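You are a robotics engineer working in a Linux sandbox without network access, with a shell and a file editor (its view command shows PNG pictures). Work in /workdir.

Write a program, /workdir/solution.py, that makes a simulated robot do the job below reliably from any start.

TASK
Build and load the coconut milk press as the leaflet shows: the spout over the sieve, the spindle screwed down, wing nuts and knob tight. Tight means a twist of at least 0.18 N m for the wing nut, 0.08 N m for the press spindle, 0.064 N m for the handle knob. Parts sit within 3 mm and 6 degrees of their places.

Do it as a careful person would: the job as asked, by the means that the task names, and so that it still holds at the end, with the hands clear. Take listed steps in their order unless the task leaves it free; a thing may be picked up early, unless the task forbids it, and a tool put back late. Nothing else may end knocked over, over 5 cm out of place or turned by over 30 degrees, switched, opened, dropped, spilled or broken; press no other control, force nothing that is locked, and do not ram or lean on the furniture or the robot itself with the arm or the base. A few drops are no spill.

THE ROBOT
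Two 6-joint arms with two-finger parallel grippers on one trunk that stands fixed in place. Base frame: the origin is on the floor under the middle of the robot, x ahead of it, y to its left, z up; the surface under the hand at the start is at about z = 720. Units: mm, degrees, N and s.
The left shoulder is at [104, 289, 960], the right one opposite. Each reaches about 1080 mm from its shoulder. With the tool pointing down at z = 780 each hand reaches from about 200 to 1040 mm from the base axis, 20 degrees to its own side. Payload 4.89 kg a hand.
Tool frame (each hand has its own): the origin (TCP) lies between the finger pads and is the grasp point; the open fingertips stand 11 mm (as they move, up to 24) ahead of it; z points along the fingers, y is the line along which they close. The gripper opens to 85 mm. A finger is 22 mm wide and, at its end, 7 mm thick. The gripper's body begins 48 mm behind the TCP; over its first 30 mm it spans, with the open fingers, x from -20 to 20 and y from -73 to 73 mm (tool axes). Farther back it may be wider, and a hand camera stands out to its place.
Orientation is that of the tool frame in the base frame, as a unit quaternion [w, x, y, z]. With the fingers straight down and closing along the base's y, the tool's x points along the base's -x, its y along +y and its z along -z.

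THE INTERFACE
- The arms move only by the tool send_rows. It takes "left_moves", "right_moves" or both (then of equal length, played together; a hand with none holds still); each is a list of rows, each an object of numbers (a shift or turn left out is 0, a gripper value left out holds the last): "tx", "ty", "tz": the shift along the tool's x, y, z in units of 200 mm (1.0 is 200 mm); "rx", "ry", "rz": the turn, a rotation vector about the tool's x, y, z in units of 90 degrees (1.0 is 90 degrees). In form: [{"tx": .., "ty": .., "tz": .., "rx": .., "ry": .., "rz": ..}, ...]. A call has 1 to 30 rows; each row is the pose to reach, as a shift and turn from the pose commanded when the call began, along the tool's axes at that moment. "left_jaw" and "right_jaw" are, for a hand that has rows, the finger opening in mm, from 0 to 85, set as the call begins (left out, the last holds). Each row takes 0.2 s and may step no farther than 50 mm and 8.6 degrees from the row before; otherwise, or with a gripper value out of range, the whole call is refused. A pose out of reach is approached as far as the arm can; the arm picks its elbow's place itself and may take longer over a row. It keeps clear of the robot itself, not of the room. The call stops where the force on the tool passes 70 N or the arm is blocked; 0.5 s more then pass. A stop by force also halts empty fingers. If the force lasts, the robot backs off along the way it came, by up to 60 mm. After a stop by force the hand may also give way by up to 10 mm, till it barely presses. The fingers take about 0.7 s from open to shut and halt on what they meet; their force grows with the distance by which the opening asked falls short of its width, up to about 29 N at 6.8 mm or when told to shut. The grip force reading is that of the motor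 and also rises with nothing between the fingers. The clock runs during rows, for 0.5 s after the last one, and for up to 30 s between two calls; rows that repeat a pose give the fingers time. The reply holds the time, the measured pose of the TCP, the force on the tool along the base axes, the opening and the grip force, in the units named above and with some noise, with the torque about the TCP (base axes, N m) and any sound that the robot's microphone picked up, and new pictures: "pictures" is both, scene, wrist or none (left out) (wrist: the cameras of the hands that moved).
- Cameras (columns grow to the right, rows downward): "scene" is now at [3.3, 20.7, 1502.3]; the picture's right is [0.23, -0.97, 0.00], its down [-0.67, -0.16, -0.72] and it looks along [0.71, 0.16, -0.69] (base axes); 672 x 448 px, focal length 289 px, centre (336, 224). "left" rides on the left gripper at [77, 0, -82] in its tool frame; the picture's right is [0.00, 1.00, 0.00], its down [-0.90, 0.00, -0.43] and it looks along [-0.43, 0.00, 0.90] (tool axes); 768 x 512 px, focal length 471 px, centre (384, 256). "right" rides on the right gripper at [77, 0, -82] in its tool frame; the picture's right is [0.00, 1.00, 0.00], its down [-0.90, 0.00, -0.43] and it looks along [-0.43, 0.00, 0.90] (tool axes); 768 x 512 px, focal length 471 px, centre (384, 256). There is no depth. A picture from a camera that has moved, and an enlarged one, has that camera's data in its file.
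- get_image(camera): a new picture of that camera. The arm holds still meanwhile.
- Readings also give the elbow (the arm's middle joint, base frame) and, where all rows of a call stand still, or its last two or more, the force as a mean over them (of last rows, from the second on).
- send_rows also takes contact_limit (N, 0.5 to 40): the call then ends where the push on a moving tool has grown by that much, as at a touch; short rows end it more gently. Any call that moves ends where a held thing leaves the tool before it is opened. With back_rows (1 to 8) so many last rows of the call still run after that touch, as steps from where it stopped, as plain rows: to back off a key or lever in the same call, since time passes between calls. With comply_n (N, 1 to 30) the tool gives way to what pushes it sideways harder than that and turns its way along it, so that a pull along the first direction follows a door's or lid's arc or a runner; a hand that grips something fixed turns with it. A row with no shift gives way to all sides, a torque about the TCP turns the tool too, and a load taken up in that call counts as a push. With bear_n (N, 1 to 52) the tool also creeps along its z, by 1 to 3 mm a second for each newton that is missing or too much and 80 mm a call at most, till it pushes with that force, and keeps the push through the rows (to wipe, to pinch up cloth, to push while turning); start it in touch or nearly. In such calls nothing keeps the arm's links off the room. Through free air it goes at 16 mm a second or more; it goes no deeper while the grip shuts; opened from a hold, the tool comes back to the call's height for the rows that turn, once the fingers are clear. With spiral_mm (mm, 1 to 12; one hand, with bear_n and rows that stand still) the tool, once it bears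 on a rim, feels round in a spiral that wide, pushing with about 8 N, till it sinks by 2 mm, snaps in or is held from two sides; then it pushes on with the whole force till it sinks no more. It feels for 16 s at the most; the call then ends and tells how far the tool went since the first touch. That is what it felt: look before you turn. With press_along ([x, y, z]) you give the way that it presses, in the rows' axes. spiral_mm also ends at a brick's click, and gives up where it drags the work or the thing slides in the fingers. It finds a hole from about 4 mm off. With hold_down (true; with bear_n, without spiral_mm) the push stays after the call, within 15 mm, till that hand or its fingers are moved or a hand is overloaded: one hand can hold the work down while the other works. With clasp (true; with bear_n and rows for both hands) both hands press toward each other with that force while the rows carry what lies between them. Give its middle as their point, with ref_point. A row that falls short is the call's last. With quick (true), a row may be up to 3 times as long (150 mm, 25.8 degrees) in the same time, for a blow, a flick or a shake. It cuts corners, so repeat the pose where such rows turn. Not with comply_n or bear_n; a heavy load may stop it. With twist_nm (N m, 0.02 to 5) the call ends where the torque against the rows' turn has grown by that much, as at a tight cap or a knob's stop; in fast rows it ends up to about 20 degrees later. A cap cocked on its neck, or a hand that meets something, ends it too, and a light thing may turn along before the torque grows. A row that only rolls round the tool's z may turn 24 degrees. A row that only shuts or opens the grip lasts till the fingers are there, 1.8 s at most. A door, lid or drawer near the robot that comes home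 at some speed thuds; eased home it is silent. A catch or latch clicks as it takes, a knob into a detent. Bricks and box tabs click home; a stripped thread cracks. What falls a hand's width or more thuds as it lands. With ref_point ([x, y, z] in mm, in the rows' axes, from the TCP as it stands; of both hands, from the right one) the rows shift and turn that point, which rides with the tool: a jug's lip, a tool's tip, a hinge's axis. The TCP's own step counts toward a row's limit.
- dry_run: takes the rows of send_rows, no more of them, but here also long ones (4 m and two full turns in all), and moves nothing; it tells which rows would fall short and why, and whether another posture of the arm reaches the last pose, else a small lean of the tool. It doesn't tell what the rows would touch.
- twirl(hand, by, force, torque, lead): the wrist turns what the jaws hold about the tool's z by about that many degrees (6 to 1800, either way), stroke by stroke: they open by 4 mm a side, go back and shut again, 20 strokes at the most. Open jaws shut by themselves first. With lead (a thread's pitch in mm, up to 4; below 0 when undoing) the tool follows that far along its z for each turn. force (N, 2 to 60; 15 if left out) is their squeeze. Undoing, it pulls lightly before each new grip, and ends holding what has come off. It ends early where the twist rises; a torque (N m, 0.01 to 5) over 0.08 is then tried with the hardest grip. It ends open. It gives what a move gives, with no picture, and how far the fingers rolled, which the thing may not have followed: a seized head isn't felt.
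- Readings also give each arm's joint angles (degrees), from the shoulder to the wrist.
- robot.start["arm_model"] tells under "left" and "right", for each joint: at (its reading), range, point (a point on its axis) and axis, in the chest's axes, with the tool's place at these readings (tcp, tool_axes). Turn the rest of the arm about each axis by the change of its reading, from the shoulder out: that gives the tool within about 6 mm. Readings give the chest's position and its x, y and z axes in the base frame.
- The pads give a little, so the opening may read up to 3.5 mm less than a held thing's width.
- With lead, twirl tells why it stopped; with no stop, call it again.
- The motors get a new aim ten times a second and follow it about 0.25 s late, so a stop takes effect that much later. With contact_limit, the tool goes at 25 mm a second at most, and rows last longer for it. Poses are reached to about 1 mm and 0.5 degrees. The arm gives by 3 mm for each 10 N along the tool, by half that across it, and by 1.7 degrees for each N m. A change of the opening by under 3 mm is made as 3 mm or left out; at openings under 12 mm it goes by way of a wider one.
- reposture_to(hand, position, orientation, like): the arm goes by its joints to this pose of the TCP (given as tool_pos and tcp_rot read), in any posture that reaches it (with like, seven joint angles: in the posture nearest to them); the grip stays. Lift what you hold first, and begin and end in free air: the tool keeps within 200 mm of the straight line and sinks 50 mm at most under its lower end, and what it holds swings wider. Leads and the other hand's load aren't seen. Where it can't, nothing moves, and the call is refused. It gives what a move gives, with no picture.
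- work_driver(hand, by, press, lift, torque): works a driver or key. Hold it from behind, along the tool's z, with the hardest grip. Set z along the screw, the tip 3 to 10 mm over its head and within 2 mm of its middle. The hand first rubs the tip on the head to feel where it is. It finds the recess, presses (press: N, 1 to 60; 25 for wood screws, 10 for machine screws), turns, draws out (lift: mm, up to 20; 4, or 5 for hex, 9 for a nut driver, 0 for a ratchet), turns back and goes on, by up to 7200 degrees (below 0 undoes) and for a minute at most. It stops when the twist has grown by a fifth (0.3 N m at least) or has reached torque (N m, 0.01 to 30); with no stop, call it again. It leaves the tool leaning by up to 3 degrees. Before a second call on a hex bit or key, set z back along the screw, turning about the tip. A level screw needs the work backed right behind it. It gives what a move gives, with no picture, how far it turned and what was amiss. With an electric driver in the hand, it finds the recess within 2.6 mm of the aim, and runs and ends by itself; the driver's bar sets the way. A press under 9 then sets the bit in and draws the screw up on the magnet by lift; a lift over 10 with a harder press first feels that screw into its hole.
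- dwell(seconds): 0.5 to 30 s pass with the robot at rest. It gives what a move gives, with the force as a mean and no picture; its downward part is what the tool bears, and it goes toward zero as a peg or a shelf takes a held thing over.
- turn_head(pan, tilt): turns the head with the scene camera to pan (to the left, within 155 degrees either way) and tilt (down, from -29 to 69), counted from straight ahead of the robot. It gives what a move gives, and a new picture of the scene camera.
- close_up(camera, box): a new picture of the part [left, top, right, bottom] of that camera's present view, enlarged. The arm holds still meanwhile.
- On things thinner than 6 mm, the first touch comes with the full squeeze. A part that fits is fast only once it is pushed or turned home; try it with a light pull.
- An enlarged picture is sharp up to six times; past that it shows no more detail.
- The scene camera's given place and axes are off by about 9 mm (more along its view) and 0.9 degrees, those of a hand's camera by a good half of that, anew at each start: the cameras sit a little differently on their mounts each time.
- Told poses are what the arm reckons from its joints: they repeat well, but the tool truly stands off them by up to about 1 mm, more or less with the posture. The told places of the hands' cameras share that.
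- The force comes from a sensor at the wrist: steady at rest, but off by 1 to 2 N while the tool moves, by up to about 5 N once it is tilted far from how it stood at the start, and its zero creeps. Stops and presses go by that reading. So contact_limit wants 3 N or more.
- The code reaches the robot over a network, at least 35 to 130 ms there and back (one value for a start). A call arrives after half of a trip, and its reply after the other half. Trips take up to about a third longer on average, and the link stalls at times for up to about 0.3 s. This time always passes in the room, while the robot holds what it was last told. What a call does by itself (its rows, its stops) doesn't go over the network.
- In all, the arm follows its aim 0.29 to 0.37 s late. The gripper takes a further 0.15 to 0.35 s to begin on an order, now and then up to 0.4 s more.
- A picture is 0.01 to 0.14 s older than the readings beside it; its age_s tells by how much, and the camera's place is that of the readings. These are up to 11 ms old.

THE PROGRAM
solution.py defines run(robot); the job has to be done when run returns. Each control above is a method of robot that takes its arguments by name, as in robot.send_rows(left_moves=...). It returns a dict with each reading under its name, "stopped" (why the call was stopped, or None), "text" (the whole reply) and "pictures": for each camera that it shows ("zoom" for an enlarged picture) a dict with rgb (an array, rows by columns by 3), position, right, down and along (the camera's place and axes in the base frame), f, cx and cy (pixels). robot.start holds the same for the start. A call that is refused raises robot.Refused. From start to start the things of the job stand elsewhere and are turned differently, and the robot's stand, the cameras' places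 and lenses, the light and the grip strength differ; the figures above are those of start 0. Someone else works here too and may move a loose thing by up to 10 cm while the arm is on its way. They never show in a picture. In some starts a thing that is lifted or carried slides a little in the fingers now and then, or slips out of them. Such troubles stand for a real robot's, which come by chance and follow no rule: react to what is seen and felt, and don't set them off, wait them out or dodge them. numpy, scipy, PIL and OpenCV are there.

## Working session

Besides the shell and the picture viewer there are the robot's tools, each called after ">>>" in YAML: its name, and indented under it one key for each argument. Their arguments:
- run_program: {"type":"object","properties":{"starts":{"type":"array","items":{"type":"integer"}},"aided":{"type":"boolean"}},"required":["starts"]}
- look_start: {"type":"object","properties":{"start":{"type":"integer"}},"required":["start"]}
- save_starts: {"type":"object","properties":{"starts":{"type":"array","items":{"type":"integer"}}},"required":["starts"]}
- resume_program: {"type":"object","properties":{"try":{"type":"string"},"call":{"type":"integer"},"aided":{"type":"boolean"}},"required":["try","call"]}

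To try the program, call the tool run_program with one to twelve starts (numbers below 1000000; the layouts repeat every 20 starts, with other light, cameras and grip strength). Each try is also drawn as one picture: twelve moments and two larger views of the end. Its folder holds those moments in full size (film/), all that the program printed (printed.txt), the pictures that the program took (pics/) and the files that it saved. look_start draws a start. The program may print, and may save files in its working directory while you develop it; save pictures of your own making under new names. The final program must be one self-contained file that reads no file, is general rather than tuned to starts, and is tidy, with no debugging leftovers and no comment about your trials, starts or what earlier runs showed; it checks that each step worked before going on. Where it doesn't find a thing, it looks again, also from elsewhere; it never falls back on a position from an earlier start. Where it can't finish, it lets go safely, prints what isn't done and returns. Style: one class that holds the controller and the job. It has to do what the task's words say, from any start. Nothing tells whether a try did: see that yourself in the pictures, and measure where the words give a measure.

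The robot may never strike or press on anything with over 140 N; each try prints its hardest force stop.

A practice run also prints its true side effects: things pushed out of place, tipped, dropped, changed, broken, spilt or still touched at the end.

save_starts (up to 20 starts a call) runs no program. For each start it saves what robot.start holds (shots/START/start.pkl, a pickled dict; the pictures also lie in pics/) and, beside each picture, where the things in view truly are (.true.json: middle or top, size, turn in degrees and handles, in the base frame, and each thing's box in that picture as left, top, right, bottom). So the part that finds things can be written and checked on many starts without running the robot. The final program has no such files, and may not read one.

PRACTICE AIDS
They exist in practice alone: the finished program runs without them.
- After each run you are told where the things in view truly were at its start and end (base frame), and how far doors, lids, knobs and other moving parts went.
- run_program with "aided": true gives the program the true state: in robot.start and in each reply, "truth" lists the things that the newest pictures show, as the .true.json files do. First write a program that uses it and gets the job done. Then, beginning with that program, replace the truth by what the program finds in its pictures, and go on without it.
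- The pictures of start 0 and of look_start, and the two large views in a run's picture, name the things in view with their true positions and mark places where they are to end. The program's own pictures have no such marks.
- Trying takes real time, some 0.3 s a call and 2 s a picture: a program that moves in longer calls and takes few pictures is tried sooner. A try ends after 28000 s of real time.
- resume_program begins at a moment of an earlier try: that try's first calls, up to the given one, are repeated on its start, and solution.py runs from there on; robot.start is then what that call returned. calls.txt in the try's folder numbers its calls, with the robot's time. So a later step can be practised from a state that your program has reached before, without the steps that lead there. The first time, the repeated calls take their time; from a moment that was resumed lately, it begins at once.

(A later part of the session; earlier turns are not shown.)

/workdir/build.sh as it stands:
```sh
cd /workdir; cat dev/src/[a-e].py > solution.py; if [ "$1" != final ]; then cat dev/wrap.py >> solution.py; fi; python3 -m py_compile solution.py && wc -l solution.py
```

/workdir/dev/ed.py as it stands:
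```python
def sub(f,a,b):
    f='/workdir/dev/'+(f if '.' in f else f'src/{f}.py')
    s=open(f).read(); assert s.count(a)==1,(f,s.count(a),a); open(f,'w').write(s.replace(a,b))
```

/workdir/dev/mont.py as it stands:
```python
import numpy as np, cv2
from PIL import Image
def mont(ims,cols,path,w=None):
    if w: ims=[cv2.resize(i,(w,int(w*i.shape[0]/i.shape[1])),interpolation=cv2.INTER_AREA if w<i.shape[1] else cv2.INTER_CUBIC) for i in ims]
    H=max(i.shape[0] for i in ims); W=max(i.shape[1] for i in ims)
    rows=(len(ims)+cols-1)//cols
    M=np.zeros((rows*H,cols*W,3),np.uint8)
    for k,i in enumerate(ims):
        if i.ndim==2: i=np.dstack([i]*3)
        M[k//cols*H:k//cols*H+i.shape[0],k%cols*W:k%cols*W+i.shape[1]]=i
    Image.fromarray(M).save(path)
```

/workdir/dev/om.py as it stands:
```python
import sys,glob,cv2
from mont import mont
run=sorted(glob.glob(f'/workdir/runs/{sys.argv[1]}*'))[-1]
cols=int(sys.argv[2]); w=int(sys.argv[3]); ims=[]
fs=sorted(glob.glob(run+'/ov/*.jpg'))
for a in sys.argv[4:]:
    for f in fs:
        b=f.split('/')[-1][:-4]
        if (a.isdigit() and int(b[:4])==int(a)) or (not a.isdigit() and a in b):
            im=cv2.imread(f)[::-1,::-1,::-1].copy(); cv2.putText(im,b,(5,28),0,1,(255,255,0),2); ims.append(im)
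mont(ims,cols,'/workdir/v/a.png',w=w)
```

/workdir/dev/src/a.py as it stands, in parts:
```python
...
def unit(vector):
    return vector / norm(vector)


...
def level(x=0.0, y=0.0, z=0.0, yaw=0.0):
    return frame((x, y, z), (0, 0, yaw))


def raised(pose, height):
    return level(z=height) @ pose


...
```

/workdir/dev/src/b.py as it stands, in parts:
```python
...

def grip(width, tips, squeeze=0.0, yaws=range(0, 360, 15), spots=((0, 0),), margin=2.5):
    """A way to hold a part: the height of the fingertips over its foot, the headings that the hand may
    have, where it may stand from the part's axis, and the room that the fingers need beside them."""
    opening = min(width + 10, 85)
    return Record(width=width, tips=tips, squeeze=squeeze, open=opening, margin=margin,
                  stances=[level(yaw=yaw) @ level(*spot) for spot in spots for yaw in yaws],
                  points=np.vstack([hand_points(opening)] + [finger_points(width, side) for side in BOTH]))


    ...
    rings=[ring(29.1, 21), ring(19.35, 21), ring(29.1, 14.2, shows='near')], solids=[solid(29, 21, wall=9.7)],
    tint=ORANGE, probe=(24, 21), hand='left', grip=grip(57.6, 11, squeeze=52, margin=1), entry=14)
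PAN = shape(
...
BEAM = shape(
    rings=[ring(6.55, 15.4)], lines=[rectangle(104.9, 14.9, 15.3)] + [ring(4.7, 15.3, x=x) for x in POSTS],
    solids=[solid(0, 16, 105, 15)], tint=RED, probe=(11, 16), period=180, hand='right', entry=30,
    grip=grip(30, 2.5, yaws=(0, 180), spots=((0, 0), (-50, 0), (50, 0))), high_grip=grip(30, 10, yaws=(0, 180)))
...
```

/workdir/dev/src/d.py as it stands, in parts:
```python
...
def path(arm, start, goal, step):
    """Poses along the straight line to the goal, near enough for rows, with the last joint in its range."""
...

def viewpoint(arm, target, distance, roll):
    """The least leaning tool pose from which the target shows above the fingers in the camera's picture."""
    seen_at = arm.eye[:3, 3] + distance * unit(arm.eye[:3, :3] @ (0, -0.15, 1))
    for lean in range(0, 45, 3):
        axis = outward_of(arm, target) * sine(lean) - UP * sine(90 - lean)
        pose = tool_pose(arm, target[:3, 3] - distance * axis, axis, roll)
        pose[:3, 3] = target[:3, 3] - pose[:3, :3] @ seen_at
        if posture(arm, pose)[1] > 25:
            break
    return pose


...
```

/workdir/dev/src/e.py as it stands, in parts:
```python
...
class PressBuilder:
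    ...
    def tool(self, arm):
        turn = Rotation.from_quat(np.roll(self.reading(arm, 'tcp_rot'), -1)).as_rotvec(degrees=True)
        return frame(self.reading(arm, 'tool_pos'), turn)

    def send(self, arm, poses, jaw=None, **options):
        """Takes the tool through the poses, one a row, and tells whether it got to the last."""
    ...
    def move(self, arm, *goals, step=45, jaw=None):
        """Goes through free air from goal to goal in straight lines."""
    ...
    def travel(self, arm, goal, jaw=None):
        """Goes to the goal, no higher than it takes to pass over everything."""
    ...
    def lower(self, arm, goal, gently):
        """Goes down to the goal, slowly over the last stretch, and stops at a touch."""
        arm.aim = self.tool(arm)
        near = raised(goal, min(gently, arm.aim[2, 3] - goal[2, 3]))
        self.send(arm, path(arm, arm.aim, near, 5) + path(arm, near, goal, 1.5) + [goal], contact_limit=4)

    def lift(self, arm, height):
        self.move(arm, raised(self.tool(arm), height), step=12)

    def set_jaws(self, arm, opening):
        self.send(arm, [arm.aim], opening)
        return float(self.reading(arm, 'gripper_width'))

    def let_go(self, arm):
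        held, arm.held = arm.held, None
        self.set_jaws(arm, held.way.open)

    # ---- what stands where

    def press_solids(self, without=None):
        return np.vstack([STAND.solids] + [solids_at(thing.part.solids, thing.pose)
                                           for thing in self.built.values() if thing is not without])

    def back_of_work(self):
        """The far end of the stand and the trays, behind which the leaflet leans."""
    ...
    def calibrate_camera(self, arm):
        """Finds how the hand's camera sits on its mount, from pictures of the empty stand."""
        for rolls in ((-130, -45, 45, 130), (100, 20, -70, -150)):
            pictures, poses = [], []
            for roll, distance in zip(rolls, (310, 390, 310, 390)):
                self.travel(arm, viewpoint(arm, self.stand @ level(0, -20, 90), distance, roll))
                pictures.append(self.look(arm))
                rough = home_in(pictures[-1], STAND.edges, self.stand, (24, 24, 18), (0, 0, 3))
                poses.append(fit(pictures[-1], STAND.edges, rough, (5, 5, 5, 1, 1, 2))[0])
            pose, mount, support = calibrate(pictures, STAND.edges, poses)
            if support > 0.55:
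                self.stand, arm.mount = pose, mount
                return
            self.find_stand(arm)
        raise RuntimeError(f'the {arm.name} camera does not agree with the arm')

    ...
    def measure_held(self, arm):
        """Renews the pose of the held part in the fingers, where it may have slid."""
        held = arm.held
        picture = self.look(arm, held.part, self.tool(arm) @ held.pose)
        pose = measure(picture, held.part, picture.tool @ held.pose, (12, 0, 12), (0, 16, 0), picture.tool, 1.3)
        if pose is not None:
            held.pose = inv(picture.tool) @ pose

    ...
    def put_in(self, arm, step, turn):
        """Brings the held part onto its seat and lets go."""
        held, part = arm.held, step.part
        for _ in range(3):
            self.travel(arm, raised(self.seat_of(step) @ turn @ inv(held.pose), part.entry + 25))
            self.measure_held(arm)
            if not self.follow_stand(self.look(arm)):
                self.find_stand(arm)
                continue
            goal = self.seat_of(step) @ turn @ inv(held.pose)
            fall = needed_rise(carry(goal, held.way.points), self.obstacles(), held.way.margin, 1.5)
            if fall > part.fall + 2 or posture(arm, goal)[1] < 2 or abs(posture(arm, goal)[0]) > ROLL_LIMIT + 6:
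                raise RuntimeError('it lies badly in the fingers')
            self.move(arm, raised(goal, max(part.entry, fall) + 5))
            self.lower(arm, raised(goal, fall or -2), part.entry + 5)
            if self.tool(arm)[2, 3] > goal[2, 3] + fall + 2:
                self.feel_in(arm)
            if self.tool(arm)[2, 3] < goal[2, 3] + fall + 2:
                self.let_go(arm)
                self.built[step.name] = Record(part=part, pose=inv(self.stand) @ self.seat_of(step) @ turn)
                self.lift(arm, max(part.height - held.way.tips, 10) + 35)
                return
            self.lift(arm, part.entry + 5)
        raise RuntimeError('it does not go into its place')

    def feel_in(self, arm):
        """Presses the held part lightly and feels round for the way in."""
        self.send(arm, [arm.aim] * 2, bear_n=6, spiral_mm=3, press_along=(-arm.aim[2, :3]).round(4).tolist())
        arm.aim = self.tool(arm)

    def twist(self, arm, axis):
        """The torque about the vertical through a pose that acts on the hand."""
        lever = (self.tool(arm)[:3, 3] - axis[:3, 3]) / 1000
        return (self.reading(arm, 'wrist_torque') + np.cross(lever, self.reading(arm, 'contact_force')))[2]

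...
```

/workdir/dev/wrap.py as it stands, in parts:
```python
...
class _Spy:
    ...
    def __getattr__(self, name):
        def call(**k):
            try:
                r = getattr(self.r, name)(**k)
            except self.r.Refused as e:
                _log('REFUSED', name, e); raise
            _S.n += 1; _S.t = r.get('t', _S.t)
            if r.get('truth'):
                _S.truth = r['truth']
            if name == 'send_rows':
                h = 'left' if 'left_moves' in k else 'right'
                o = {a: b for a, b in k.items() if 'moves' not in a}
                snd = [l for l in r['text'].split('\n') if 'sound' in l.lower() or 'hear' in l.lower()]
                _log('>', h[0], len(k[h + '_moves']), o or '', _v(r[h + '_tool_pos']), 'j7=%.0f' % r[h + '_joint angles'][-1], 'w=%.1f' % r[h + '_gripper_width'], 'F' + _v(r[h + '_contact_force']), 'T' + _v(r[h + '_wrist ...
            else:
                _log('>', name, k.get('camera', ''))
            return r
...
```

View /workdir/runs/026_start23/film.png

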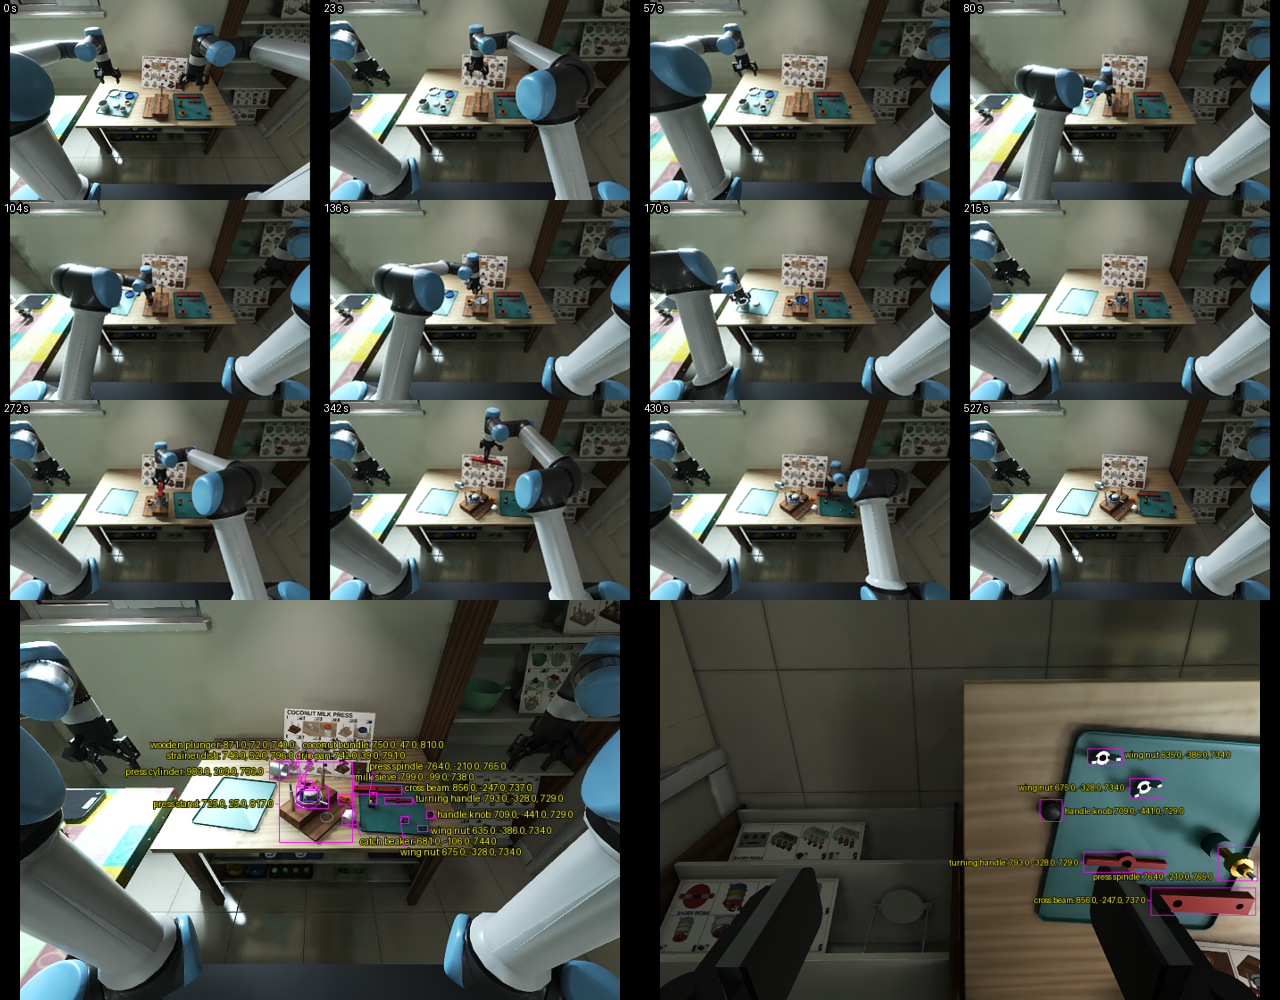

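```bash
cd /workdir; for s in 23 33 21; do grep  'mount\|stand \(True\|None\|False\)' runs/026_start$s/log.txt | head -12| cut -c1-200; done; awk '/DO milk/{f=1} f' runs/026_start33/log.txt | grep -v '> get_image\|> close_up\|FOLLOW_STAND\|MEASURE_HELD\|INSPECT' | cut -c1-200 | sed -n 7,20p; cd dev; python3 om.py 026_start23 3 640 139 140 146 157 158 145
```

```text
   5   10.2  stand True (724.7 -1.9 721.6 y177.3 t0.0) sup 0.87 TRUE (727.9 0.1 720.0 y177.0 t0.0) tilt 0
  13   26.7 stand None (727.2 1.4 720.0 y176.0 t0.0) sup 0.79 TRUE (727.9 0.1 720.0 y177.0 t0.0) tilt 0
  13   26.7 mount [2.87 1.56 3.22] [-0.14 -0.43 1.09]
  24   51.0 stand None (726.9 0.5 720.0 y176.6 t0.0) sup 0.82 TRUE (727.9 0.1 720.0 y177.0 t0.0) tilt 0
  24   51.0 mount [0.26 -3.29 12.81] [0.38 0.18 0.18]
  37   75.0   stand True (727.1 0.2 720.0 y176.7 t0.0) sup 0.76 TRUE (727.9 0.1 720.0 y177.0 t0.0) tilt 0
  42   82.1    stand True (727.0 0.0 720.0 y176.7 t0.0) sup 0.48 TRUE (727.9 0.1 720.0 y177.0 t0.0) tilt 0
  54   98.8   stand True (727.3 0.0 720.1 y176.6 t0.0) sup 0.84 TRUE (727.9 0.1 720.0 y177.0 t0.0) tilt 0
  59  107.2    stand True (727.2 -0.0 720.2 y176.6 t0.0) sup 0.58 TRUE (727.9 0.1 720.0 y177.0 t0.0) tilt 0
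  71  128.7   stand True (727.0 0.2 719.7 y176.5 t0.0) sup 0.70 TRUE (727.9 0.1 720.0 y177.0 t0.0) tilt 0
  76  136.0    stand True (727.2 0.3 719.6 y176.5 t0.0) sup 0.66 TRUE (727.9 0.1 720.0 y177.0 t0.0) tilt 0
  88  152.0   stand True (727.2 0.0 719.7 y176.5 t0.0) sup 0.68 TRUE (727.9 0.1 720.0 y177.0 t0.0) tilt 0
   5    9.5  stand True (770.4 -82.7 716.0 y-176.6 t0.0) sup 0.82 TRUE (777.8 -84.9 720.0 y-176.0 t0.0) tilt 0
  13   25.6 stand None (776.5 -84.7 720.0 y-176.3 t0.0) sup 0.86 TRUE (777.8 -84.9 720.0 y-176.0 t0.0) tilt 0
  13   25.6 mount [-4.03 4.82 -1.22] [-0.21 0.08 -0.40]
  24   48.6 stand None (777.9 -86.0 720.0 y-176.4 t0.0) sup 0.85 TRUE (777.8 -84.9 720.0 y-176.0 t0.0) tilt 0
  24   48.6 mount [-4.78 -4.57 -12.87] [0.58 0.26 0.41]
  37   71.8   stand True (777.6 -86.3 720.2 y-176.4 t0.0) sup 0.79 TRUE (777.8 -84.9 720.0 y-176.0 t0.0) tilt 0
  42   78.6    stand True (777.9 -86.4 719.8 y-176.3 t0.0) sup 0.66 TRUE (777.8 -84.9 720.0 y-176.0 t0.0) tilt 0
  54   94.7   stand True (777.7 -86.6 719.9 y-176.4 t0.0) sup 0.70 TRUE (777.8 -84.9 720.0 y-176.0 t0.0) tilt 0
  72  121.1   stand True (777.9 -86.4 720.0 y-176.4 t0.0) sup 0.74 TRUE (777.8 -84.9 720.0 y-176.0 t0.0) tilt 0
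  90  148.8   stand True (777.5 -86.4 719.9 y-176.4 t0.0) sup 0.72 TRUE (777.8 -84.9 720.0 y-176.0 t0.0) tilt 0
 108  174.7   stand True (777.9 -86.4 719.9 y-176.4 t0.0) sup 0.76 TRUE (777.8 -84.9 720.0 y-176.0 t0.0) tilt 0
 126  200.5   stand True (777.7 -86.4 719.8 y-176.4 t0.0) sup 0.74 TRUE (777.8 -84.9 720.0 y-176.0 t0.0) tilt 0
   5    9.7  stand True (743.8 4.8 716.0 y164.1 t0.0) sup 0.87 TRUE (746.0 1.5 720.0 y164.0 t0.0) tilt 0
  13   25.9 stand None (746.2 1.6 720.0 y164.0 t0.0) sup 0.82 TRUE (746.0 1.5 720.0 y164.0 t0.0) tilt 0
  13   25.9 mount [-2.03 1.73 -4.12] [-0.16 -0.20 -0.02]
  24   49.8 stand None (747.4 2.5 720.0 y164.4 t0.0) sup 0.83 TRUE (746.0 1.5 720.0 y164.0 t0.0) tilt 0
  24   49.8 mount [-1.39 1.35 15.88] [0.10 0.17 -0.15]
  37   73.0   stand True (747.6 2.4 720.1 y164.5 t0.0) sup 0.74 TRUE (746.0 1.5 720.0 y164.0 t0.0) tilt 0
  42   79.8    stand True (747.7 2.7 719.9 y164.5 t0.0) sup 0.60 TRUE (746.0 1.5 720.0 y164.0 t0.0) tilt 0
  54   95.6   stand True (747.7 2.6 720.1 y164.4 t0.0) sup 0.82 TRUE (746.0 1.5 720.0 y164.0 t0.0) tilt 0
  72  122.2   stand True (747.6 2.6 720.1 y164.5 t0.0) sup 0.82 TRUE (746.0 1.5 720.0 y164.0 t0.0) tilt 0
  90  148.9   stand True (747.6 2.5 720.0 y164.4 t0.0) sup 0.83 TRUE (746.0 1.5 720.0 y164.0 t0.0) tilt 0
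 108  175.5   stand True (747.5 2.5 720.0 y164.4 t0.0) sup 0.84 TRUE (746.0 1.5 720.0 y164.0 t0.0) tilt 0
 126  202.8   stand True (747.6 2.5 720.1 y164.4 t0.0) sup 0.83 TRUE (746.0 1.5 720.0 y164.0 t0.0) tilt 0
  46   86.3    > l 7 {'left_jaw': 67.6} [678.0 193.9 798.8] j7=-6 w=68.0 F[0.4 0.7 0.5] T[-0.10 0.06 0.00] 
  47   86.3    measure milk sieve exp (678.2 194.5 724.0 y-0.0 t0.0) got (678.1 194.3 724.0 y0.0 t0.0) sup 0.92 TRUE (678.0 195.0 724.0 y-105.0 t0.0) tilt 0
  48   87.5    > l 2  [678.0 194.8 771.7] j7=-7 w=68.0 F[-0.2 1.2 -0.2] T[-0.16 -0.03 -0.01] 
  49   89.6    > l 7 {'contact_limit': 4} [678.8 193.6 754.8] j7=-7 w=68.0 F[-0.1 0.6 -0.2] T[-0.08 -0.01 0.00] 
  50   91.1    > l 1 {'left_jaw': 52.0} [678.7 193.6 753.7] j7=-7 w=58.0 F[-0.5 0.8 -0.1] T[-0.12 -0.07 0.01] 
  51   92.5    > l 4  [678.2 193.7 782.1] j7=-7 w=58.0 F[-0.1 0.1 -1.0] T[-0.02 0.00 -0.02] 
  51   92.5  PUT_IN left milk sieve
  52   94.7   > l 7  [772.9 9.1 826.5] j7=-36 w=58.0 F[-0.6 0.9 -0.2] T[-0.14 -0.10 -0.01] 
  53   94.7    measure milk sieve exp (773.9 9.7 795.7 y-40.9 t0.5) got (773.6 8.2 795.7 y-40.9 t0.5) sup 0.44 TRUE (772.0 10.0 796.0 y-146.0 t0.0) tilt 1
  53   94.7   held [-0.5 -0.6 30.8] [24.1 177.9 0.0]
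  54   94.7   stand True (777.7 -86.6 719.9 y-176.4 t0.0) sup 0.70 TRUE (777.8 -84.9 720.0 y-176.0 t0.0) tilt 0
  54   94.7   !! put_in it lies badly in the fingers
  54   94.7  !! do it lies badly in the fingers
  54   94.7 CLEAR_HANDS
```

View /workdir/v/a.png

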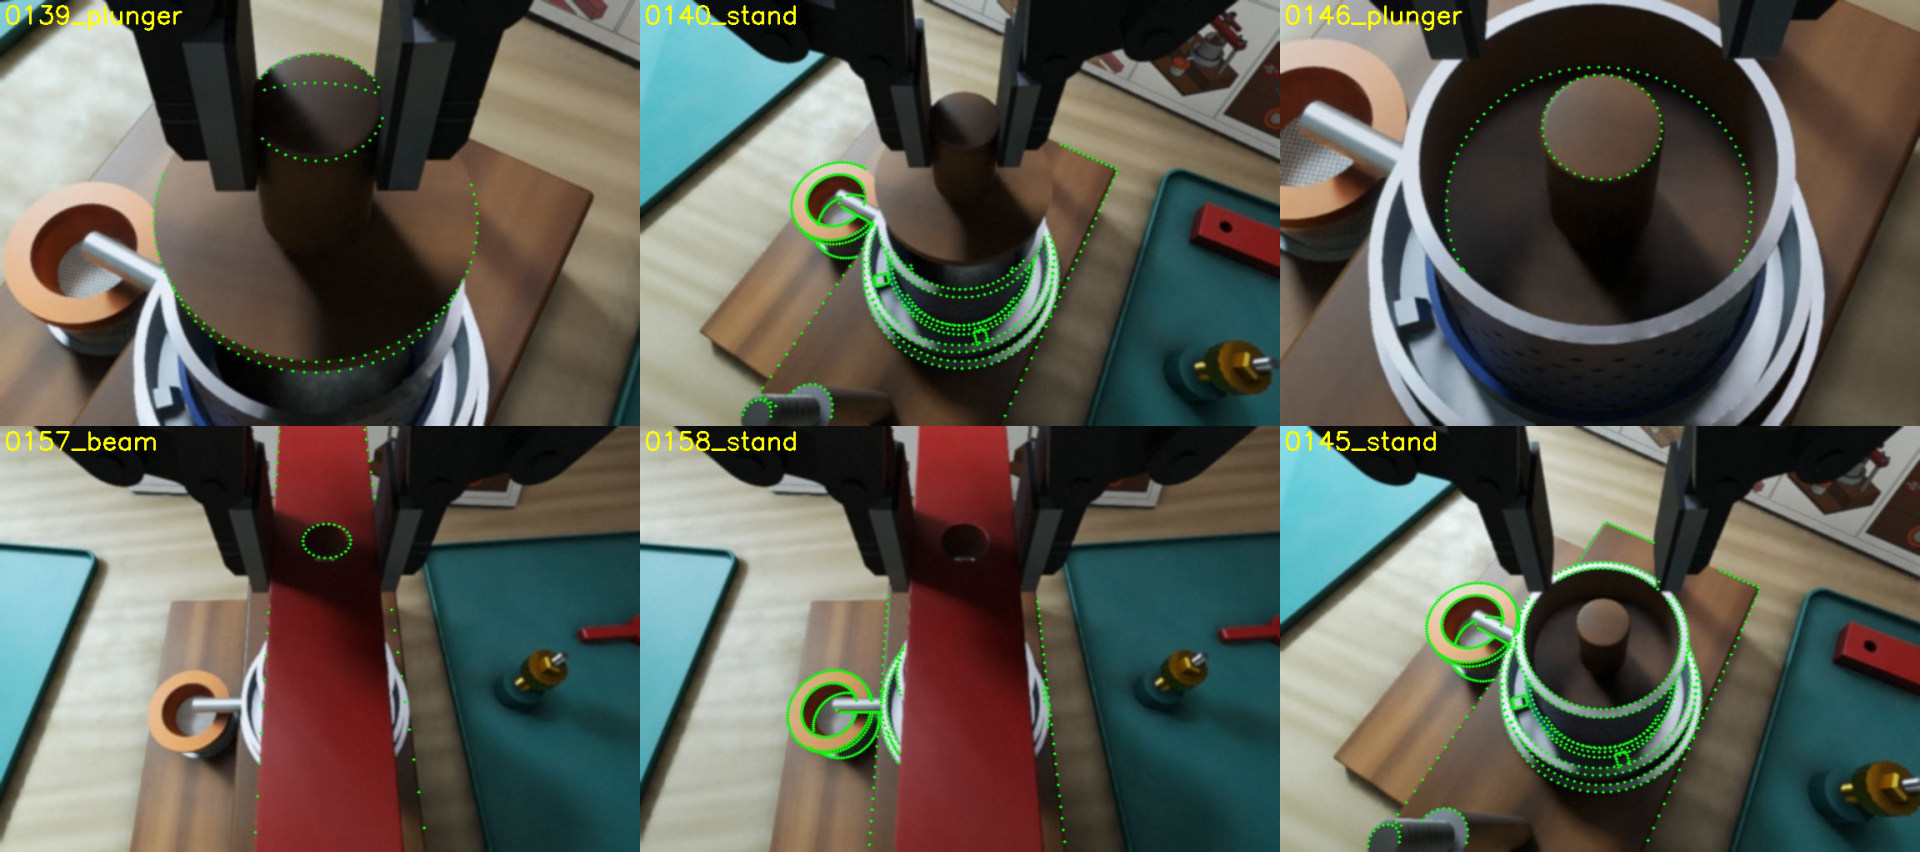

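```bash
cd /workdir/dev; python3 - <<'EOF'
from ed import sub
sub('b','spots=((0, 0),), margin=2.5):','spots=((0, 0),)):')
sub('b','''have, where it may stand from the part's axis, and the room that the fingers need beside them."""''','''have, and where it may stand, across and along its closing line, from the part's axis."""''')
sub('b',' margin=margin,','')
sub('b','grip(57.6, 11, squeeze=52, margin=1), entry=14','grip(57.6, 12.5, squeeze=52), entry=14, fall=4')
sub('d','way.margin','2.5')
sub('e','held.way.margin','2.5')
sub('d','''def viewpoint(arm, target, distance, roll):
    """The least leaning tool pose from which the target shows above the fingers in the camera's picture."""
    seen_at = arm.eye[:3, 3] + distance * unit(arm.eye[:3, :3] @ (0, -0.15, 1))
''','''def viewpoint(arm, target, distance, roll, aside=0.0):
    """The least leaning tool pose from which the target shows above the fingers in the camera's picture."""
    seen_at = arm.eye[:3, 3] + distance * unit(arm.eye[:3, :3] @ (aside, -0.15, 1))
''')
sub('e','''        for rolls in ((-130, -45, 45, 130), (100, 20, -70, -150)):
            pictures, poses = [], []
            for roll, distance in zip(rolls, (310, 390, 310, 390)):
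                self.travel(arm, viewpoint(arm, self.stand @ level(0, -20, 90), distance, roll))
''','''        for rolls in ((-100, -100, -10, 80, 80), (120, 120, 30, -60, -60)):
            pictures, poses = [], []
            for roll, distance, aside in zip(rolls, (380, 380, 290, 380, 380), (-0.38, 0.38, 0, 0.38, -0.38)):
                self.travel(arm, viewpoint(arm, self.stand @ level(0, -20, 90), distance, roll, aside))
''')
sub('e','''        self.send(arm, path(arm, arm.aim, near, 5) + path(arm, near, goal, 1.5) + [goal], contact_limit=4)

    def lift(self, arm, height):
        self.move(arm, raised(self.tool(arm), height), step=12)
''','''        self.send(arm, path(arm, arm.aim, near, 5) + path(arm, near, goal, 1.5) + [goal], contact_limit=4)

    def ease_down(self, arm, goal, gently, depth):
        """Lowers the tool to the goal and up to depth beyond. After a touch it goes on from where it has
        given way to, as long as that gains ground. Gives the height that is left."""
        self.lower(arm, raised(goal, -depth), gently)
        left, before = self.tool(arm)[2, 3] - goal[2, 3], np.inf
        while 1.5 < left < before - 0.5:
            self.lower(arm, raised(self.tool(arm), -left - depth), gently)
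            left, before = self.tool(arm)[2, 3] - goal[2, 3], left
        return left

    def lift(self, arm, height):
        """Goes straight up; where something is caught, the hand stops and opens."""
        arm.aim = self.tool(arm)
        if not self.send(arm, path(arm, arm.aim, raised(arm.aim, height), 5), contact_limit=9):
            if arm.held:
                self.let_go(arm)
            raise RuntimeError('the hand caught on something')
''')
sub('e','''            self.lower(arm, raised(goal, fall or -2), part.entry + 5)
            if self.tool(arm)[2, 3] > goal[2, 3] + fall + 2:
                self.feel_in(arm)
            if self.tool(arm)[2, 3] < goal[2, 3] + fall + 2:
''','''            left = self.ease_down(arm, raised(goal, fall), part.entry + 5, 0 if fall else 2)
            if left < 2 or part is BEAM and left < part.entry - 8:
''')
s=open('src/e.py').read()
a=s.index('    def feel_in'); b=s.index('    def twist')
open('src/e.py','w').write(s[:a]+s[b:])
sub('e','picture.tool, 1.3)','picture.tool, 1.8)')
sub('wrap.py',"('STOP ' + str(r['stopped']))","('STOP ' + str(r['stopped'])[11:75])")
EOF
bash ../build.sh
```

```text
1270 solution.py
```

>>> run_program:
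  starts: [23,33,21]
  aided: true

```text
start 23: the program ran to its end; ended at 1176 s after 600 calls; force stops 0; side effects: none; picture: runs/027_start23/film.png
truly, at the start (base frame, mm): press stand middle [730.0, 40.0, 817.0], turned 177.0 degrees; catch beaker middle [685.0, 305.0, 742.0], turned -100.0 degrees; milk sieve middle [774.0, 289.0, 734.0], turned -100.0 degrees; drip pan middle [887.0, 425.0, 737.0], turned -51.0 degrees; strainer dish middle [865.0, 288.0, 733.0], turned -100.0 degrees; press cylinder middle [721.0, 466.0, 757.0], turned -100.0 degrees; coconut bundle middle [743.0, 376.0, 742.0], turned -100.0 degrees; wooden plunger middle [658.0, -171.0, 744.0], turned -90.0 degrees; cross beam middle [853.0, -246.0, 732.0], turned -90.0 degrees; turning handle middle [788.0, -291.0, 729.0], turned -90.0 degrees; wing nut middle [670.0, -298.0, 734.0], turned -58.0 degrees; wing nut middle [635.0, -359.0, 734.0], turned 101.0 degrees; press spindle middle [743.0, -161.0, 765.0], turned -90.0 degrees; handle knob middle [710.0, -402.0, 729.0], turned -161.0 degrees; teal press tray middle [794.0, 372.0, 726.0], turned -100.0 degrees; teal spindle tray middle [748.0, -246.0, 733.0], turned -90.0 degrees
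truly, at the end (base frame, mm): press stand middle [730.0, 41.0, 817.0], turned 177.0 degrees; catch beaker middle [734.0, 96.0, 752.0], turned -178.0 degrees; milk sieve middle [733.0, 94.0, 766.0], turned -179.0 degrees; drip pan middle [729.0, 18.0, 791.0], turned 177.0 degrees; strainer dish middle [728.0, 1.0, 791.0], turned -132.0 degrees; press cylinder middle [728.0, 0.0, 820.0], turned -134.0 degrees; coconut bundle middle [728.0, -1.0, 805.0], turned -135.0 degrees; wooden plunger middle [728.0, 1.0, 843.0], turned -78.0 degrees; cross beam middle [729.0, 1.0, 893.0], turned 176.0 degrees; turning handle middle [788.0, -291.0, 729.0], turned -90.0 degrees; wing nut middle [670.0, -298.0, 734.0], turned -58.0 degrees; wing nut middle [816.0, -4.0, 916.0], turned -163.0 degrees; press spindle middle [743.0, -161.0, 765.0], turned -90.0 degrees; handle knob middle [710.0, -402.0, 729.0], turned -161.0 degrees
first wing nut: it lies badly in the fingers
first wing nut: it does not get tight
first wing nut: it does not get tight
first wing nut: it does not get tight
first wing nut: it does not get tight
Gave up: it does not get tight
Not done: first wing nut, second wing nut, press spindle, turning handle, handle knob

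start 33: the program ran to its end; ended at 425 s after 259 calls; force stops 0; side effects: none; picture: runs/027_start33/film.png
truly, at the start (base frame, mm): press stand middle [775.0, -45.0, 817.0], turned -176.0 degrees; catch beaker middle [591.0, 219.0, 742.0], turned -105.0 degrees; milk sieve middle [678.0, 195.0, 734.0], turned -105.0 degrees; drip pan middle [777.0, 318.0, 737.0], turned -105.0 degrees; strainer dish middle [769.0, 186.0, 733.0], turned -105.0 degrees; press cylinder middle [641.0, 376.0, 757.0], turned -105.0 degrees; coconut bundle middle [655.0, 284.0, 742.0], turned -105.0 degrees; wooden plunger middle [622.0, -267.0, 744.0], turned -98.0 degrees; cross beam middle [804.0, -368.0, 732.0], turned -98.0 degrees; turning handle middle [734.0, -404.0, 729.0], turned -98.0 degrees; wing nut middle [606.0, -441.0, 734.0], turned -5.0 degrees; wing nut middle [564.0, -393.0, 734.0], turned 168.0 degrees; press spindle middle [707.0, -269.0, 765.0], turned -98.0 degrees; handle knob middle [693.0, -354.0, 733.0], turned -56.0 degrees; teal press tray middle [705.0, 276.0, 726.0], turned -105.0 degrees; teal spindle tray middle [700.0, -354.0, 733.0], turned -98.0 degrees
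truly, at the end (base frame, mm): press stand middle [775.0, -45.0, 817.0], turned -176.0 degrees; catch beaker middle [772.0, 10.0, 752.0], turned -176.0 degrees; milk sieve middle [774.0, 10.0, 766.0], turned -162.0 degrees; drip pan middle [777.0, -69.0, 791.0], turned -176.0 degrees; strainer dish middle [778.0, -85.0, 791.0], turned -117.0 degrees; press cylinder middle [779.0, -85.0, 820.0], turned -147.0 degrees; coconut bundle middle [779.0, -85.0, 805.0], turned -131.0 degrees; wooden plunger middle [778.0, -86.0, 843.0], turned -79.0 degrees; cross beam middle [777.0, -85.0, 893.0], turned -177.0 degrees; turning handle middle [734.0, -404.0, 729.0], turned -98.0 degrees; wing nut middle [849.0, -84.0, 915.0], turned 19.0 degrees; wing nut middle [564.0, -393.0, 734.0], turned 168.0 degrees; press spindle middle [707.0, -269.0, 765.0], turned -98.0 degrees; handle knob middle [693.0, -354.0, 733.0], turned -56.0 degrees; ladle middle [417.0, 875.0, 802.0], turned -11.0 degrees; teal spindle tray middle [700.0, -354.0, 733.0], turned -98.0 degrees
first wing nut: it lies badly in the fingers
first wing nut: it lies badly in the fingers
first wing nut: it lies badly in the fingers
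first wing nut: it lies badly in the fingers
first wing nut: it sits 11.5 mm and 1 degrees off
Gave up: it sits 11.5 mm and 1 degrees off
Not done: first wing nut, second wing nut, press spindle, turning handle, handle knob

start 21: the program ran to its end; ended at 636 s after 376 calls; force stops 0; side effects: none; picture: runs/027_start21/film.png
truly, at the start (base frame, mm): press stand middle [757.0, 40.0, 817.0], turned 164.0 degrees; catch beaker middle [695.0, 280.0, 742.0], turned -99.0 degrees; milk sieve middle [784.0, 266.0, 734.0], turned -99.0 degrees; drip pan middle [917.0, 381.0, 738.0], turned 85.0 degrees; strainer dish middle [875.0, 268.0, 733.0], turned -99.0 degrees; press cylinder middle [726.0, 442.0, 757.0], turned -99.0 degrees; coconut bundle middle [751.0, 352.0, 742.0], turned -99.0 degrees; wooden plunger middle [708.0, -171.0, 744.0], turned -90.0 degrees; cross beam middle [903.0, -246.0, 732.0], turned -90.0 degrees; turning handle middle [794.0, -317.0, 729.0], turned -151.0 degrees; wing nut middle [731.0, -233.0, 734.0], turned 10.0 degrees; wing nut middle [690.0, -410.0, 730.0], turned 54.0 degrees; press spindle middle [793.0, -161.0, 765.0], turned -90.0 degrees; handle knob middle [853.0, -195.0, 733.0], turned -31.0 degrees; teal spindle tray middle [798.0, -246.0, 733.0], turned -90.0 degrees; teal press tray middle [801.0, 350.0, 726.0], turned -99.0 degrees
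truly, at the end (base frame, mm): press stand middle [761.0, 31.0, 817.0], turned 160.0 degrees; catch beaker middle [780.0, 84.0, 752.0], turned -44.0 degrees; milk sieve middle [780.0, 85.0, 766.0], turned -45.0 degrees; drip pan middle [770.0, -11.0, 794.0], turned 81.0 degrees; strainer dish middle [754.0, -8.0, 794.0], turned -149.0 degrees; press cylinder middle [754.0, -7.0, 823.0], turned -133.0 degrees; coconut bundle middle [753.0, -7.0, 807.0], turned -117.0 degrees; wooden plunger middle [707.0, -170.0, 744.0], turned -89.0 degrees; cross beam middle [903.0, -246.0, 732.0], turned -90.0 degrees; turning handle middle [794.0, -317.0, 729.0], turned -151.0 degrees; wing nut middle [731.0, -233.0, 734.0], turned 10.0 degrees; wing nut middle [690.0, -410.0, 730.0], turned 54.0 degrees; press spindle middle [793.0, -161.0, 765.0], turned -90.0 degrees; handle knob middle [853.0, -195.0, 733.0], turned -31.0 degrees
drip pan: it does not go into its place
drip pan: it is no longer where it was seen
drip pan: it sits 7.3 mm and 3 degrees off
press cylinder: it sits 2.9 mm and 2 degrees off
coconut bundle: it sits 4.1 mm and 1 degrees off
plunger: it does not go into its place
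plunger: it does not go into its place
plunger: it does not go into its place
plunger: it does not go into its place
plunger: it does not go into its place
Gave up: it does not go into its place
Not done: plunger, cross beam, first wing nut, second wing nut, press spindle, turning handle, handle knob
```

```bash
cd /workdir; cat > lg.sh <<'EOF'
# lg.sh RUN FROM TO [width]  (call numbers)
awk -v a=$2 -v b=$3 '$1>=a && $1<=b' $(ls -d /workdir/runs/$1* | tail -1)/log.txt | grep -v '> get_image\|> close_up\|FOLLOW_STAND\|MEASURE_HELD\|INSPECT\|!! do\|!! fetch' | sed -e "s/{'\(left\|right\)_jaw': \([0-9.]*\)}/jaw\2/; s/{'contact_limit': \([0-9.]*\)}/cl\1/; s/(\(left\|right\) hand): the force on the tool changed by.*/touch/; s/ t0.0)/)/g; s/ tilt 0$//; s/  */ /g" | cut -c1-${4:-170}
EOF
grep 'mount\|stand None' runs/027_start*/log.txt | cut -c1-150; grep -n 'DO first' runs/027_start*/log.txt | head -20 | cut -c1-60; bash lg.sh 027_start23 170 235
```

```text
runs/027_start21/log.txt:  15   25.1 stand None (746.3 2.0 720.0 y164.3 t0.0) sup 0.79 TRUE (746.0 1.5 720.0 y164.0 t0.0) tilt 0
runs/027_start21/log.txt:  15   25.1 mount [-2.07 1.80 -3.84] [-0.14 -0.15 -0.26]
runs/027_start21/log.txt:  28   47.4 stand None (747.4 2.5 720.0 y164.3 t0.0) sup 0.78 TRUE (746.0 1.5 720.0 y164.0 t0.0) tilt 0
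runs/027_start21/log.txt:  28   47.4 mount [-1.53 1.35 16.08] [0.13 0.14 -0.01]
runs/027_start23/log.txt:  15   26.2 stand None (727.4 1.6 720.0 y176.8 t0.0) sup 0.75 TRUE (727.9 0.1 720.0 y177.0 t0.0) tilt 0
runs/027_start23/log.txt:  15   26.2 mount [1.52 1.11 3.15] [-0.19 -0.07 0.36]
runs/027_start23/log.txt:  28   49.1 stand None (727.0 0.5 720.0 y176.7 t0.0) sup 0.72 TRUE (727.9 0.1 720.0 y177.0 t0.0) tilt 0
runs/027_start23/log.txt:  28   49.1 mount [0.32 -3.82 12.67] [0.34 0.20 0.10]
runs/027_start33/log.txt:  15   26.6 stand None (776.5 -84.6 720.0 y-176.4 t0.0) sup 0.84 TRUE (777.8 -84.9 720.0 y-176.0 t0.0) tilt 0
runs/027_start33/log.txt:  15   26.6 mount [-4.14 4.88 -1.09] [-0.20 0.05 -0.26]
runs/027_start33/log.txt:  28   48.4 stand None (777.9 -85.9 720.0 y-176.4 t0.0) sup 0.82 TRUE (777.8 -84.9 720.0 y-176.0 t0.0) tilt 0
runs/027_start33/log.txt:  28   48.4 mount [-4.11 -4.65 -12.77] [0.56 0.16 0.43]
runs/027_start23/log.txt:322: 167  278.4 DO first wing nut
runs/027_start23/log.txt:359: 185  313.7 DO first wing nut
runs/027_start23/log.txt:500: 301  547.4 DO first wing nut
runs/027_start23/log.txt:608: 400  750.0 DO first wing nut
runs/027_start23/log.txt:716: 499  956.7 DO first wing nut
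runs/027_start33/log.txt:322: 167  269.4 DO first wing nut
runs/027_start33/log.txt:359: 185  300.1 DO first wing nut
runs/027_start33/log.txt:396: 203  332.8 DO first wing nut
runs/027_start33/log.txt:433: 221  362.6 DO first wing nut
runs/027_start33/log.txt:470: 239  393.4 DO first wing nut
 170 286.3 > r 12 jaw26.7 [633.5 -357.2 804.5] j7=72 w=26.9 F[-0.4 0.1 0.3] T[-0.03 -0.05 0.01] 
 171 286.3 measure wing nut exp (634.5 -358.0 724.0 y-79.4) got (634.9 -357.6 724.0 y-79.2) sup 0.76 TRUE (635.0 -359.0 724.0 y101.0)
 172 287.8 > r 2 [634.5 -357.5 775.0] j7=72 w=26.9 F[-0.7 0.4 0.3] T[-0.04 -0.08 0.00] 
 173 290.3 > r 9 cl4 [635.1 -357.8 750.3] j7=72 w=26.9 F[-0.4 0.3 0.1] T[-0.07 -0.05 0.00] 
 174 291.8 > r 1 jaw0.0 [635.0 -357.8 750.2] j7=72 w=16.8 F[-0.3 0.1 0.3] T[-0.02 -0.02 0.00] 
 175 293.7 > r 6 cl9 [635.8 -357.6 777.9] j7=72 w=16.8 F[-0.1 0.3 -0.4] T[-0.05 -0.02 -0.01] 
 175 293.7 PUT_IN right first wing nut
 176 297.5 > r 15 [817.2 -4.2 965.5] j7=-7 w=16.8 F[-0.1 0.3 -0.2] T[-0.04 -0.02 0.02] 
 177 297.5 measure wing nut exp (817.2 -4.4 939.5 y26.5 t0.4) got (827.7 1.1 928.9 y27.2 t13.9) sup 0.42 TRUE (818.0 -5.0 939.0 y-154.0)
 177 297.5 held [-11.5 0.1 36.9] [0.6 166.2 0.4]
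 178 297.5 stand True (727.5 1.5 719.4 y176.8) sup 0.69 TRUE (727.9 0.1 720.0 y177.0)
 178 297.5 !! put_in it lies badly in the fingers
 178 297.5 CLEAR_HANDS
 178 297.5 SET_DOWN right
 179 303.4 > r 23 [633.8 -355.6 793.1] j7=66 w=16.8 F[0.1 0.1 -0.5] T[-0.01 0.00 0.01] 
 180 303.4 measure wing nut exp (634.3 -357.6 754.8 y-79.0 t0.1) got (634.8 -360.3 750.9 y-80.5 t3.9) sup 0.25 TRUE (634.0 -353.0 763.0 y91.0) tilt 14
 180 303.4 held [-15.0 0.0 40.0] [-1.4 162.8 -2.2]
 181 304.7 > r 2 [636.0 -354.7 794.7] j7=64 w=16.8 F[-0.1 0.5 -0.3] T[-0.07 -0.02 0.01] 
 182 307.8 > r 12 cl4 [635.0 -354.8 764.8] j7=64 w=16.8 F[0.2 0.0 0.3] T[-0.02 0.00 0.02] 
 183 309.1 > r 1 jaw26.7 [635.1 -354.8 764.8] j7=64 w=26.3 F[-0.1 0.4 0.5] T[-0.08 -0.04 0.01] 
 184 311.2 > r 7 cl9 [634.5 -355.0 798.7] j7=64 w=26.3 F[0.3 -0.1 -0.1] T[0.01 0.05 0.01] 
 185 313.7 > r 9 cl9 [634.9 -354.6 838.7] j7=64 w=26.3 F[0.3 0.3 -0.1] T[-0.04 0.03 0.00] 
 185 313.7 DO first wing nut
 185 313.7 FETCH first wing nut
 185 313.7 SURVEY right
 186 316.9 > r 12 jaw85.0 [704.9 -248.5 1031.1] j7=-0 w=85.1 F[-0.1 -0.3 0.0] T[0.04 -0.01 0.00] 
 187 316.9 loose nut (632.1 -346.4 724.0 y84.7) nut (669.5 -297.0 724.0 y-58.5) spindle (742.4 -159.7 724.0 y-25.9) handle (787.7 -289.7 724.0 y-90.0) knob (709.2 -401.5 
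 187 316.9 PICK_UP wing nut
 188 322.1 > r 14 jaw26.7 [632.2 -345.9 804.5] j7=89 w=27.2 F[-0.1 0.3 -0.2] T[-0.03 -0.02 0.00] 
 189 322.1 measure wing nut exp (632.1 -346.4 724.0 y84.7) got (632.8 -346.0 724.0 y84.6) sup 0.70 TRUE (633.0 -347.0 724.0 y85.0)
 190 323.7 > r 2 [632.4 -346.9 775.3] j7=89 w=27.2 F[0.0 0.3 0.2] T[-0.04 0.01 0.00] 
 191 326.2 > r 9 cl4 [632.3 -345.8 749.5] j7=90 w=27.2 F[-0.2 -0.2 0.1] T[0.03 -0.02 0.01] 
 192 327.7 > r 1 jaw0.0 [632.3 -345.8 749.5] j7=90 w=16.8 F[-0.2 -0.2 0.2] T[0.04 -0.02 0.01] 
 193 329.6 > r 6 cl9 [633.3 -345.8 777.4] j7=90 w=16.8 F[-0.5 0.3 -0.6] T[-0.04 -0.06 0.00] 
 193 329.6 PUT_IN right first wing nut
 194 333.7 > r 17 [816.0 -4.0 965.5] j7=-7 w=16.8 F[-0.4 -0.3 -0.4] T[0.03 -0.06 0.00] 
 195 333.7 measure wing nut exp (816.4 -3.5 940.3 y-153.2 t0.3) got (816.9 -2.9 940.3 y-153.5 t0.3) sup 0.71 TRUE (817.0 -4.0 940.0 y-153.0) tilt 1
 195 333.7 held [-0.8 0.7 25.5] [-179.7 -0.2 0.2]
 196 333.7 stand True (727.4 1.6 719.4 y176.8) sup 0.70 TRUE (727.9 0.1 720.0 y177.0)
 197 335.3 > r 2 [814.8 -4.6 944.8] j7=-7 w=16.8 F[-0.3 -0.1 -0.3] T[0.01 -0.06 0.01] 
 198 337.7 > r 10 cl4 [814.5 -4.5 934.4] j7=-7 w=16.8 F[0.4 0.0 0.5] T[0.02 0.05 0.00] STOP row 9 touch
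 199 339.0 > r 1 jaw26.7 [814.6 -4.7 934.4] j7=-7 w=26.9 F[0.0 0.1 0.3] T[-0.01 0.01 0.00] 
 200 341.9 > r 11 cl9 [814.8 -4.5 988.3] j7=-7 w=26.9 F[-0.1 0.1 -0.2] T[-0.01 -0.02 -0.02] 
 200 341.9 CHECK right first wing nut
 201 341.9 stand True (727.4 1.5 719.6 y176.8) sup 0.67 TRUE (728.9 0.1 720.0 y177.0)
 202 341.9 measure wing nut exp (815.3 -3.4 908.1 y-153.2) got (815.0 -3.6 910.0 y-153.1 t0.3) sup 0.85 TRUE (816.0 -5.0 908.0 y-153.0)
 202 341.9 SCREW_DOWN first wing nut
 203 344.0 > r 3 jaw26.7 [829.7 -1.7 1016.0] j7=0 w=26.9 F[-0.2 0.6 0.0] T[-0.06 -0.03 -0.03] 
 204 344.0 stand True (727.5 1.5 719.3 y176.8) sup 0.75 TRUE (728.9 0.1 720.0 y177.0)
 205 344.0 measure wing nut exp (815.0 -3.5 909.8 y-153.1 t0.3) got (815.1 -3.7 909.8 y-151.6 t0.3) sup 0.77 TRUE (816.0 -5.0 908.0 y-153.0)
 206 346.6 > r 3 jaw26.7 [815.0 -3.4 969.4] j7=-8 w=26.9 F[-0.3 0.3 0.1] T[-0.02 -0.05 0.00] 
 207 349.7 > r 12 cl4 [815.0 -3.8 928.0] j7=-8 w=26.9 F[0.2 0.0 0.5] T[0.01 0.04 0.02] 
 208 351.0 > r 1 jaw0.0 [815.3 -4.2 927.7] j7=-8 w=16.8 F[0.8 -1.9 0.7] T[-0.07 -0.06 0.02] 
 209 353.3 > r 8 {'twist_nm': 0.1} [815.5 -3.9 927.3] j7=160 w=16.8 F[0.2 -0.2 0.5] T[-0.03 0.00 0.03] 
 210 354.6 > r 1 jaw26.7 [815.5 -3.9 927.3] j7=160 w=26.3 F[0.2 0.2 0.4] T[-0.02 0.02 0.00] 
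 211 355.5 > r 1 [815.6 -3.9 927.3] j7=160 w=26.3 F[0.2 0.3 0.0] T[-0.05 0.01 0.01] 
 212 357.8 > r 8 [815.3 -4.1 927.9] j7=-20 w=26.9 F[-0.4 -0.4 0.1] T[-0.07 0.02 -0.03] 
 213 359.3 > r 1 jaw0.0 [815.3 -4.3 928.3] j7=-20 w=16.0 F[-0.4 -0.2 0.2] T[-0.05 0.07 -0.03] 
 214 362.8 > r 8 {'twist_nm': 0.1} [815.8 -3.8 927.6] j7=160 w=15.7 F[1.0 0.5 2.8] T[-0.07 0.02 0.02] 
 215 364.1 > r 1 jaw26.7 [815.2 -3.8 927.0] j7=160 w=26.3 F[0.0 0.5 0.1] T[-0.05 0.00 -0.01] 
 216 364.9 > r 1 [815.3 -3.8 927.1] j7=160 w=26.3 F[0.2 0.6 0.1] T[-0.07 0.02 0.00] 
 217 367.2 > r 8 [815.0 -3.9 928.1] j7=-20 w=26.3 F[0.4 -0.6 -0.5] T[-0.08 0.02 -0.02] 
 218 368.8 > r 1 jaw0.0 [815.0 -4.1 928.4] j7=-20 w=16.0 F[0.3 -1.5 0.2] T[0.02 0.00 -0.04] 
 219 371.6 > r 8 {'twist_nm': 0.1} [815.5 -3.7 927.7] j7=160 w=15.7 F[5.2 1.5 3.0] T[-0.05 -0.05 0.03] 
 220 373.3 > r 1 jaw26.7 [815.5 -3.7 927.7] j7=160 w=26.3 F[-0.1 0.1 -0.4] T[0.00 -0.01 0.00] 
 221 374.2 > r 1 [815.9 -3.8 926.9] j7=160 w=26.3 F[-0.1 -0.2 0.0] T[0.03 -0.02 0.01] 
 222 376.6 > r 8 [815.1 -3.8 927.7] j7=-20 w=26.3 F[-0.2 -1.2 0.2] T[-0.06 0.03 -0.04] 
 223 378.1 > r 1 jaw0.0 [815.3 -4.1 927.8] j7=-20 w=15.7 F[0.7 -0.3 0.4] T[-0.13 -0.09 -0.01] 
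 224 380.8 > r 8 {'twist_nm': 0.1} [815.8 -4.0 927.4] j7=160 w=15.7 F[0.4 -0.2 -0.2] T[-0.03 0.01 0.01] 
 225 382.1 > r 1 jaw26.7 [815.8 -4.0 927.4] j7=160 w=26.3 F[0.3 0.1 -0.1] T[0.00 0.04 -0.01] 
 226 383.0 > r 1 [815.8 -4.0 927.4] j7=160 w=26.3 F[0.2 0.2 -0.1] T[-0.03 0.03 -0.02] 
 227 385.3 > r 8 [815.4 -4.2 927.6] j7=-20 w=26.3 F[0.6 1.0 0.0] T[-0.01 0.00 -0.03] 
 228 386.8 > r 1 jaw0.0 [815.1 -4.3 928.5] j7=-20 w=15.7 F[0.6 0.3 -0.2] T[-0.11 -0.05 -0.02] 
 229 389.9 > r 8 {'twist_nm': 0.1} [815.6 -3.8 927.7] j7=160 w=15.7 F[0.2 0.5 3.5] T[-0.10 -0.03 0.03] 
 230 391.2 > r 1 jaw26.7 [815.3 -3.9 926.9] j7=160 w=26.3 F[0.0 0.5 0.3] T[-0.06 0.00 0.00] 
 231 392.1 > r 1 [815.3 -3.9 927.1] j7=160 w=26.3 F[0.1 0.1 0.3] T[-0.02 0.03 0.00] 
 232 394.4 > r 8 [815.1 -4.1 927.6] j7=-20 w=26.3 F[-0.5 -0.9 -0.3] T[-0.07 0.04 -0.03] 
 233 395.9 > r 1 jaw0.0 [815.6 -4.0 927.9] j7=-20 w=16.0 F[2.7 0.2 0.5] T[-0.11 0.04 -0.03] 
 234 398.7 > r 8 {'twist_nm': 0.1} [815.2 -4.3 927.3] j7=160 w=15.7 F[-0.6 -3.4 -0.7] T[-0.08 0.06 0.02] 
 235 400.0 > r 1 jaw26.7 [815.4 -3.2 927.7] j7=160 w=26.3 F[0.3 0.6 0.3] T[-0.08 0.05 0.01] 
```

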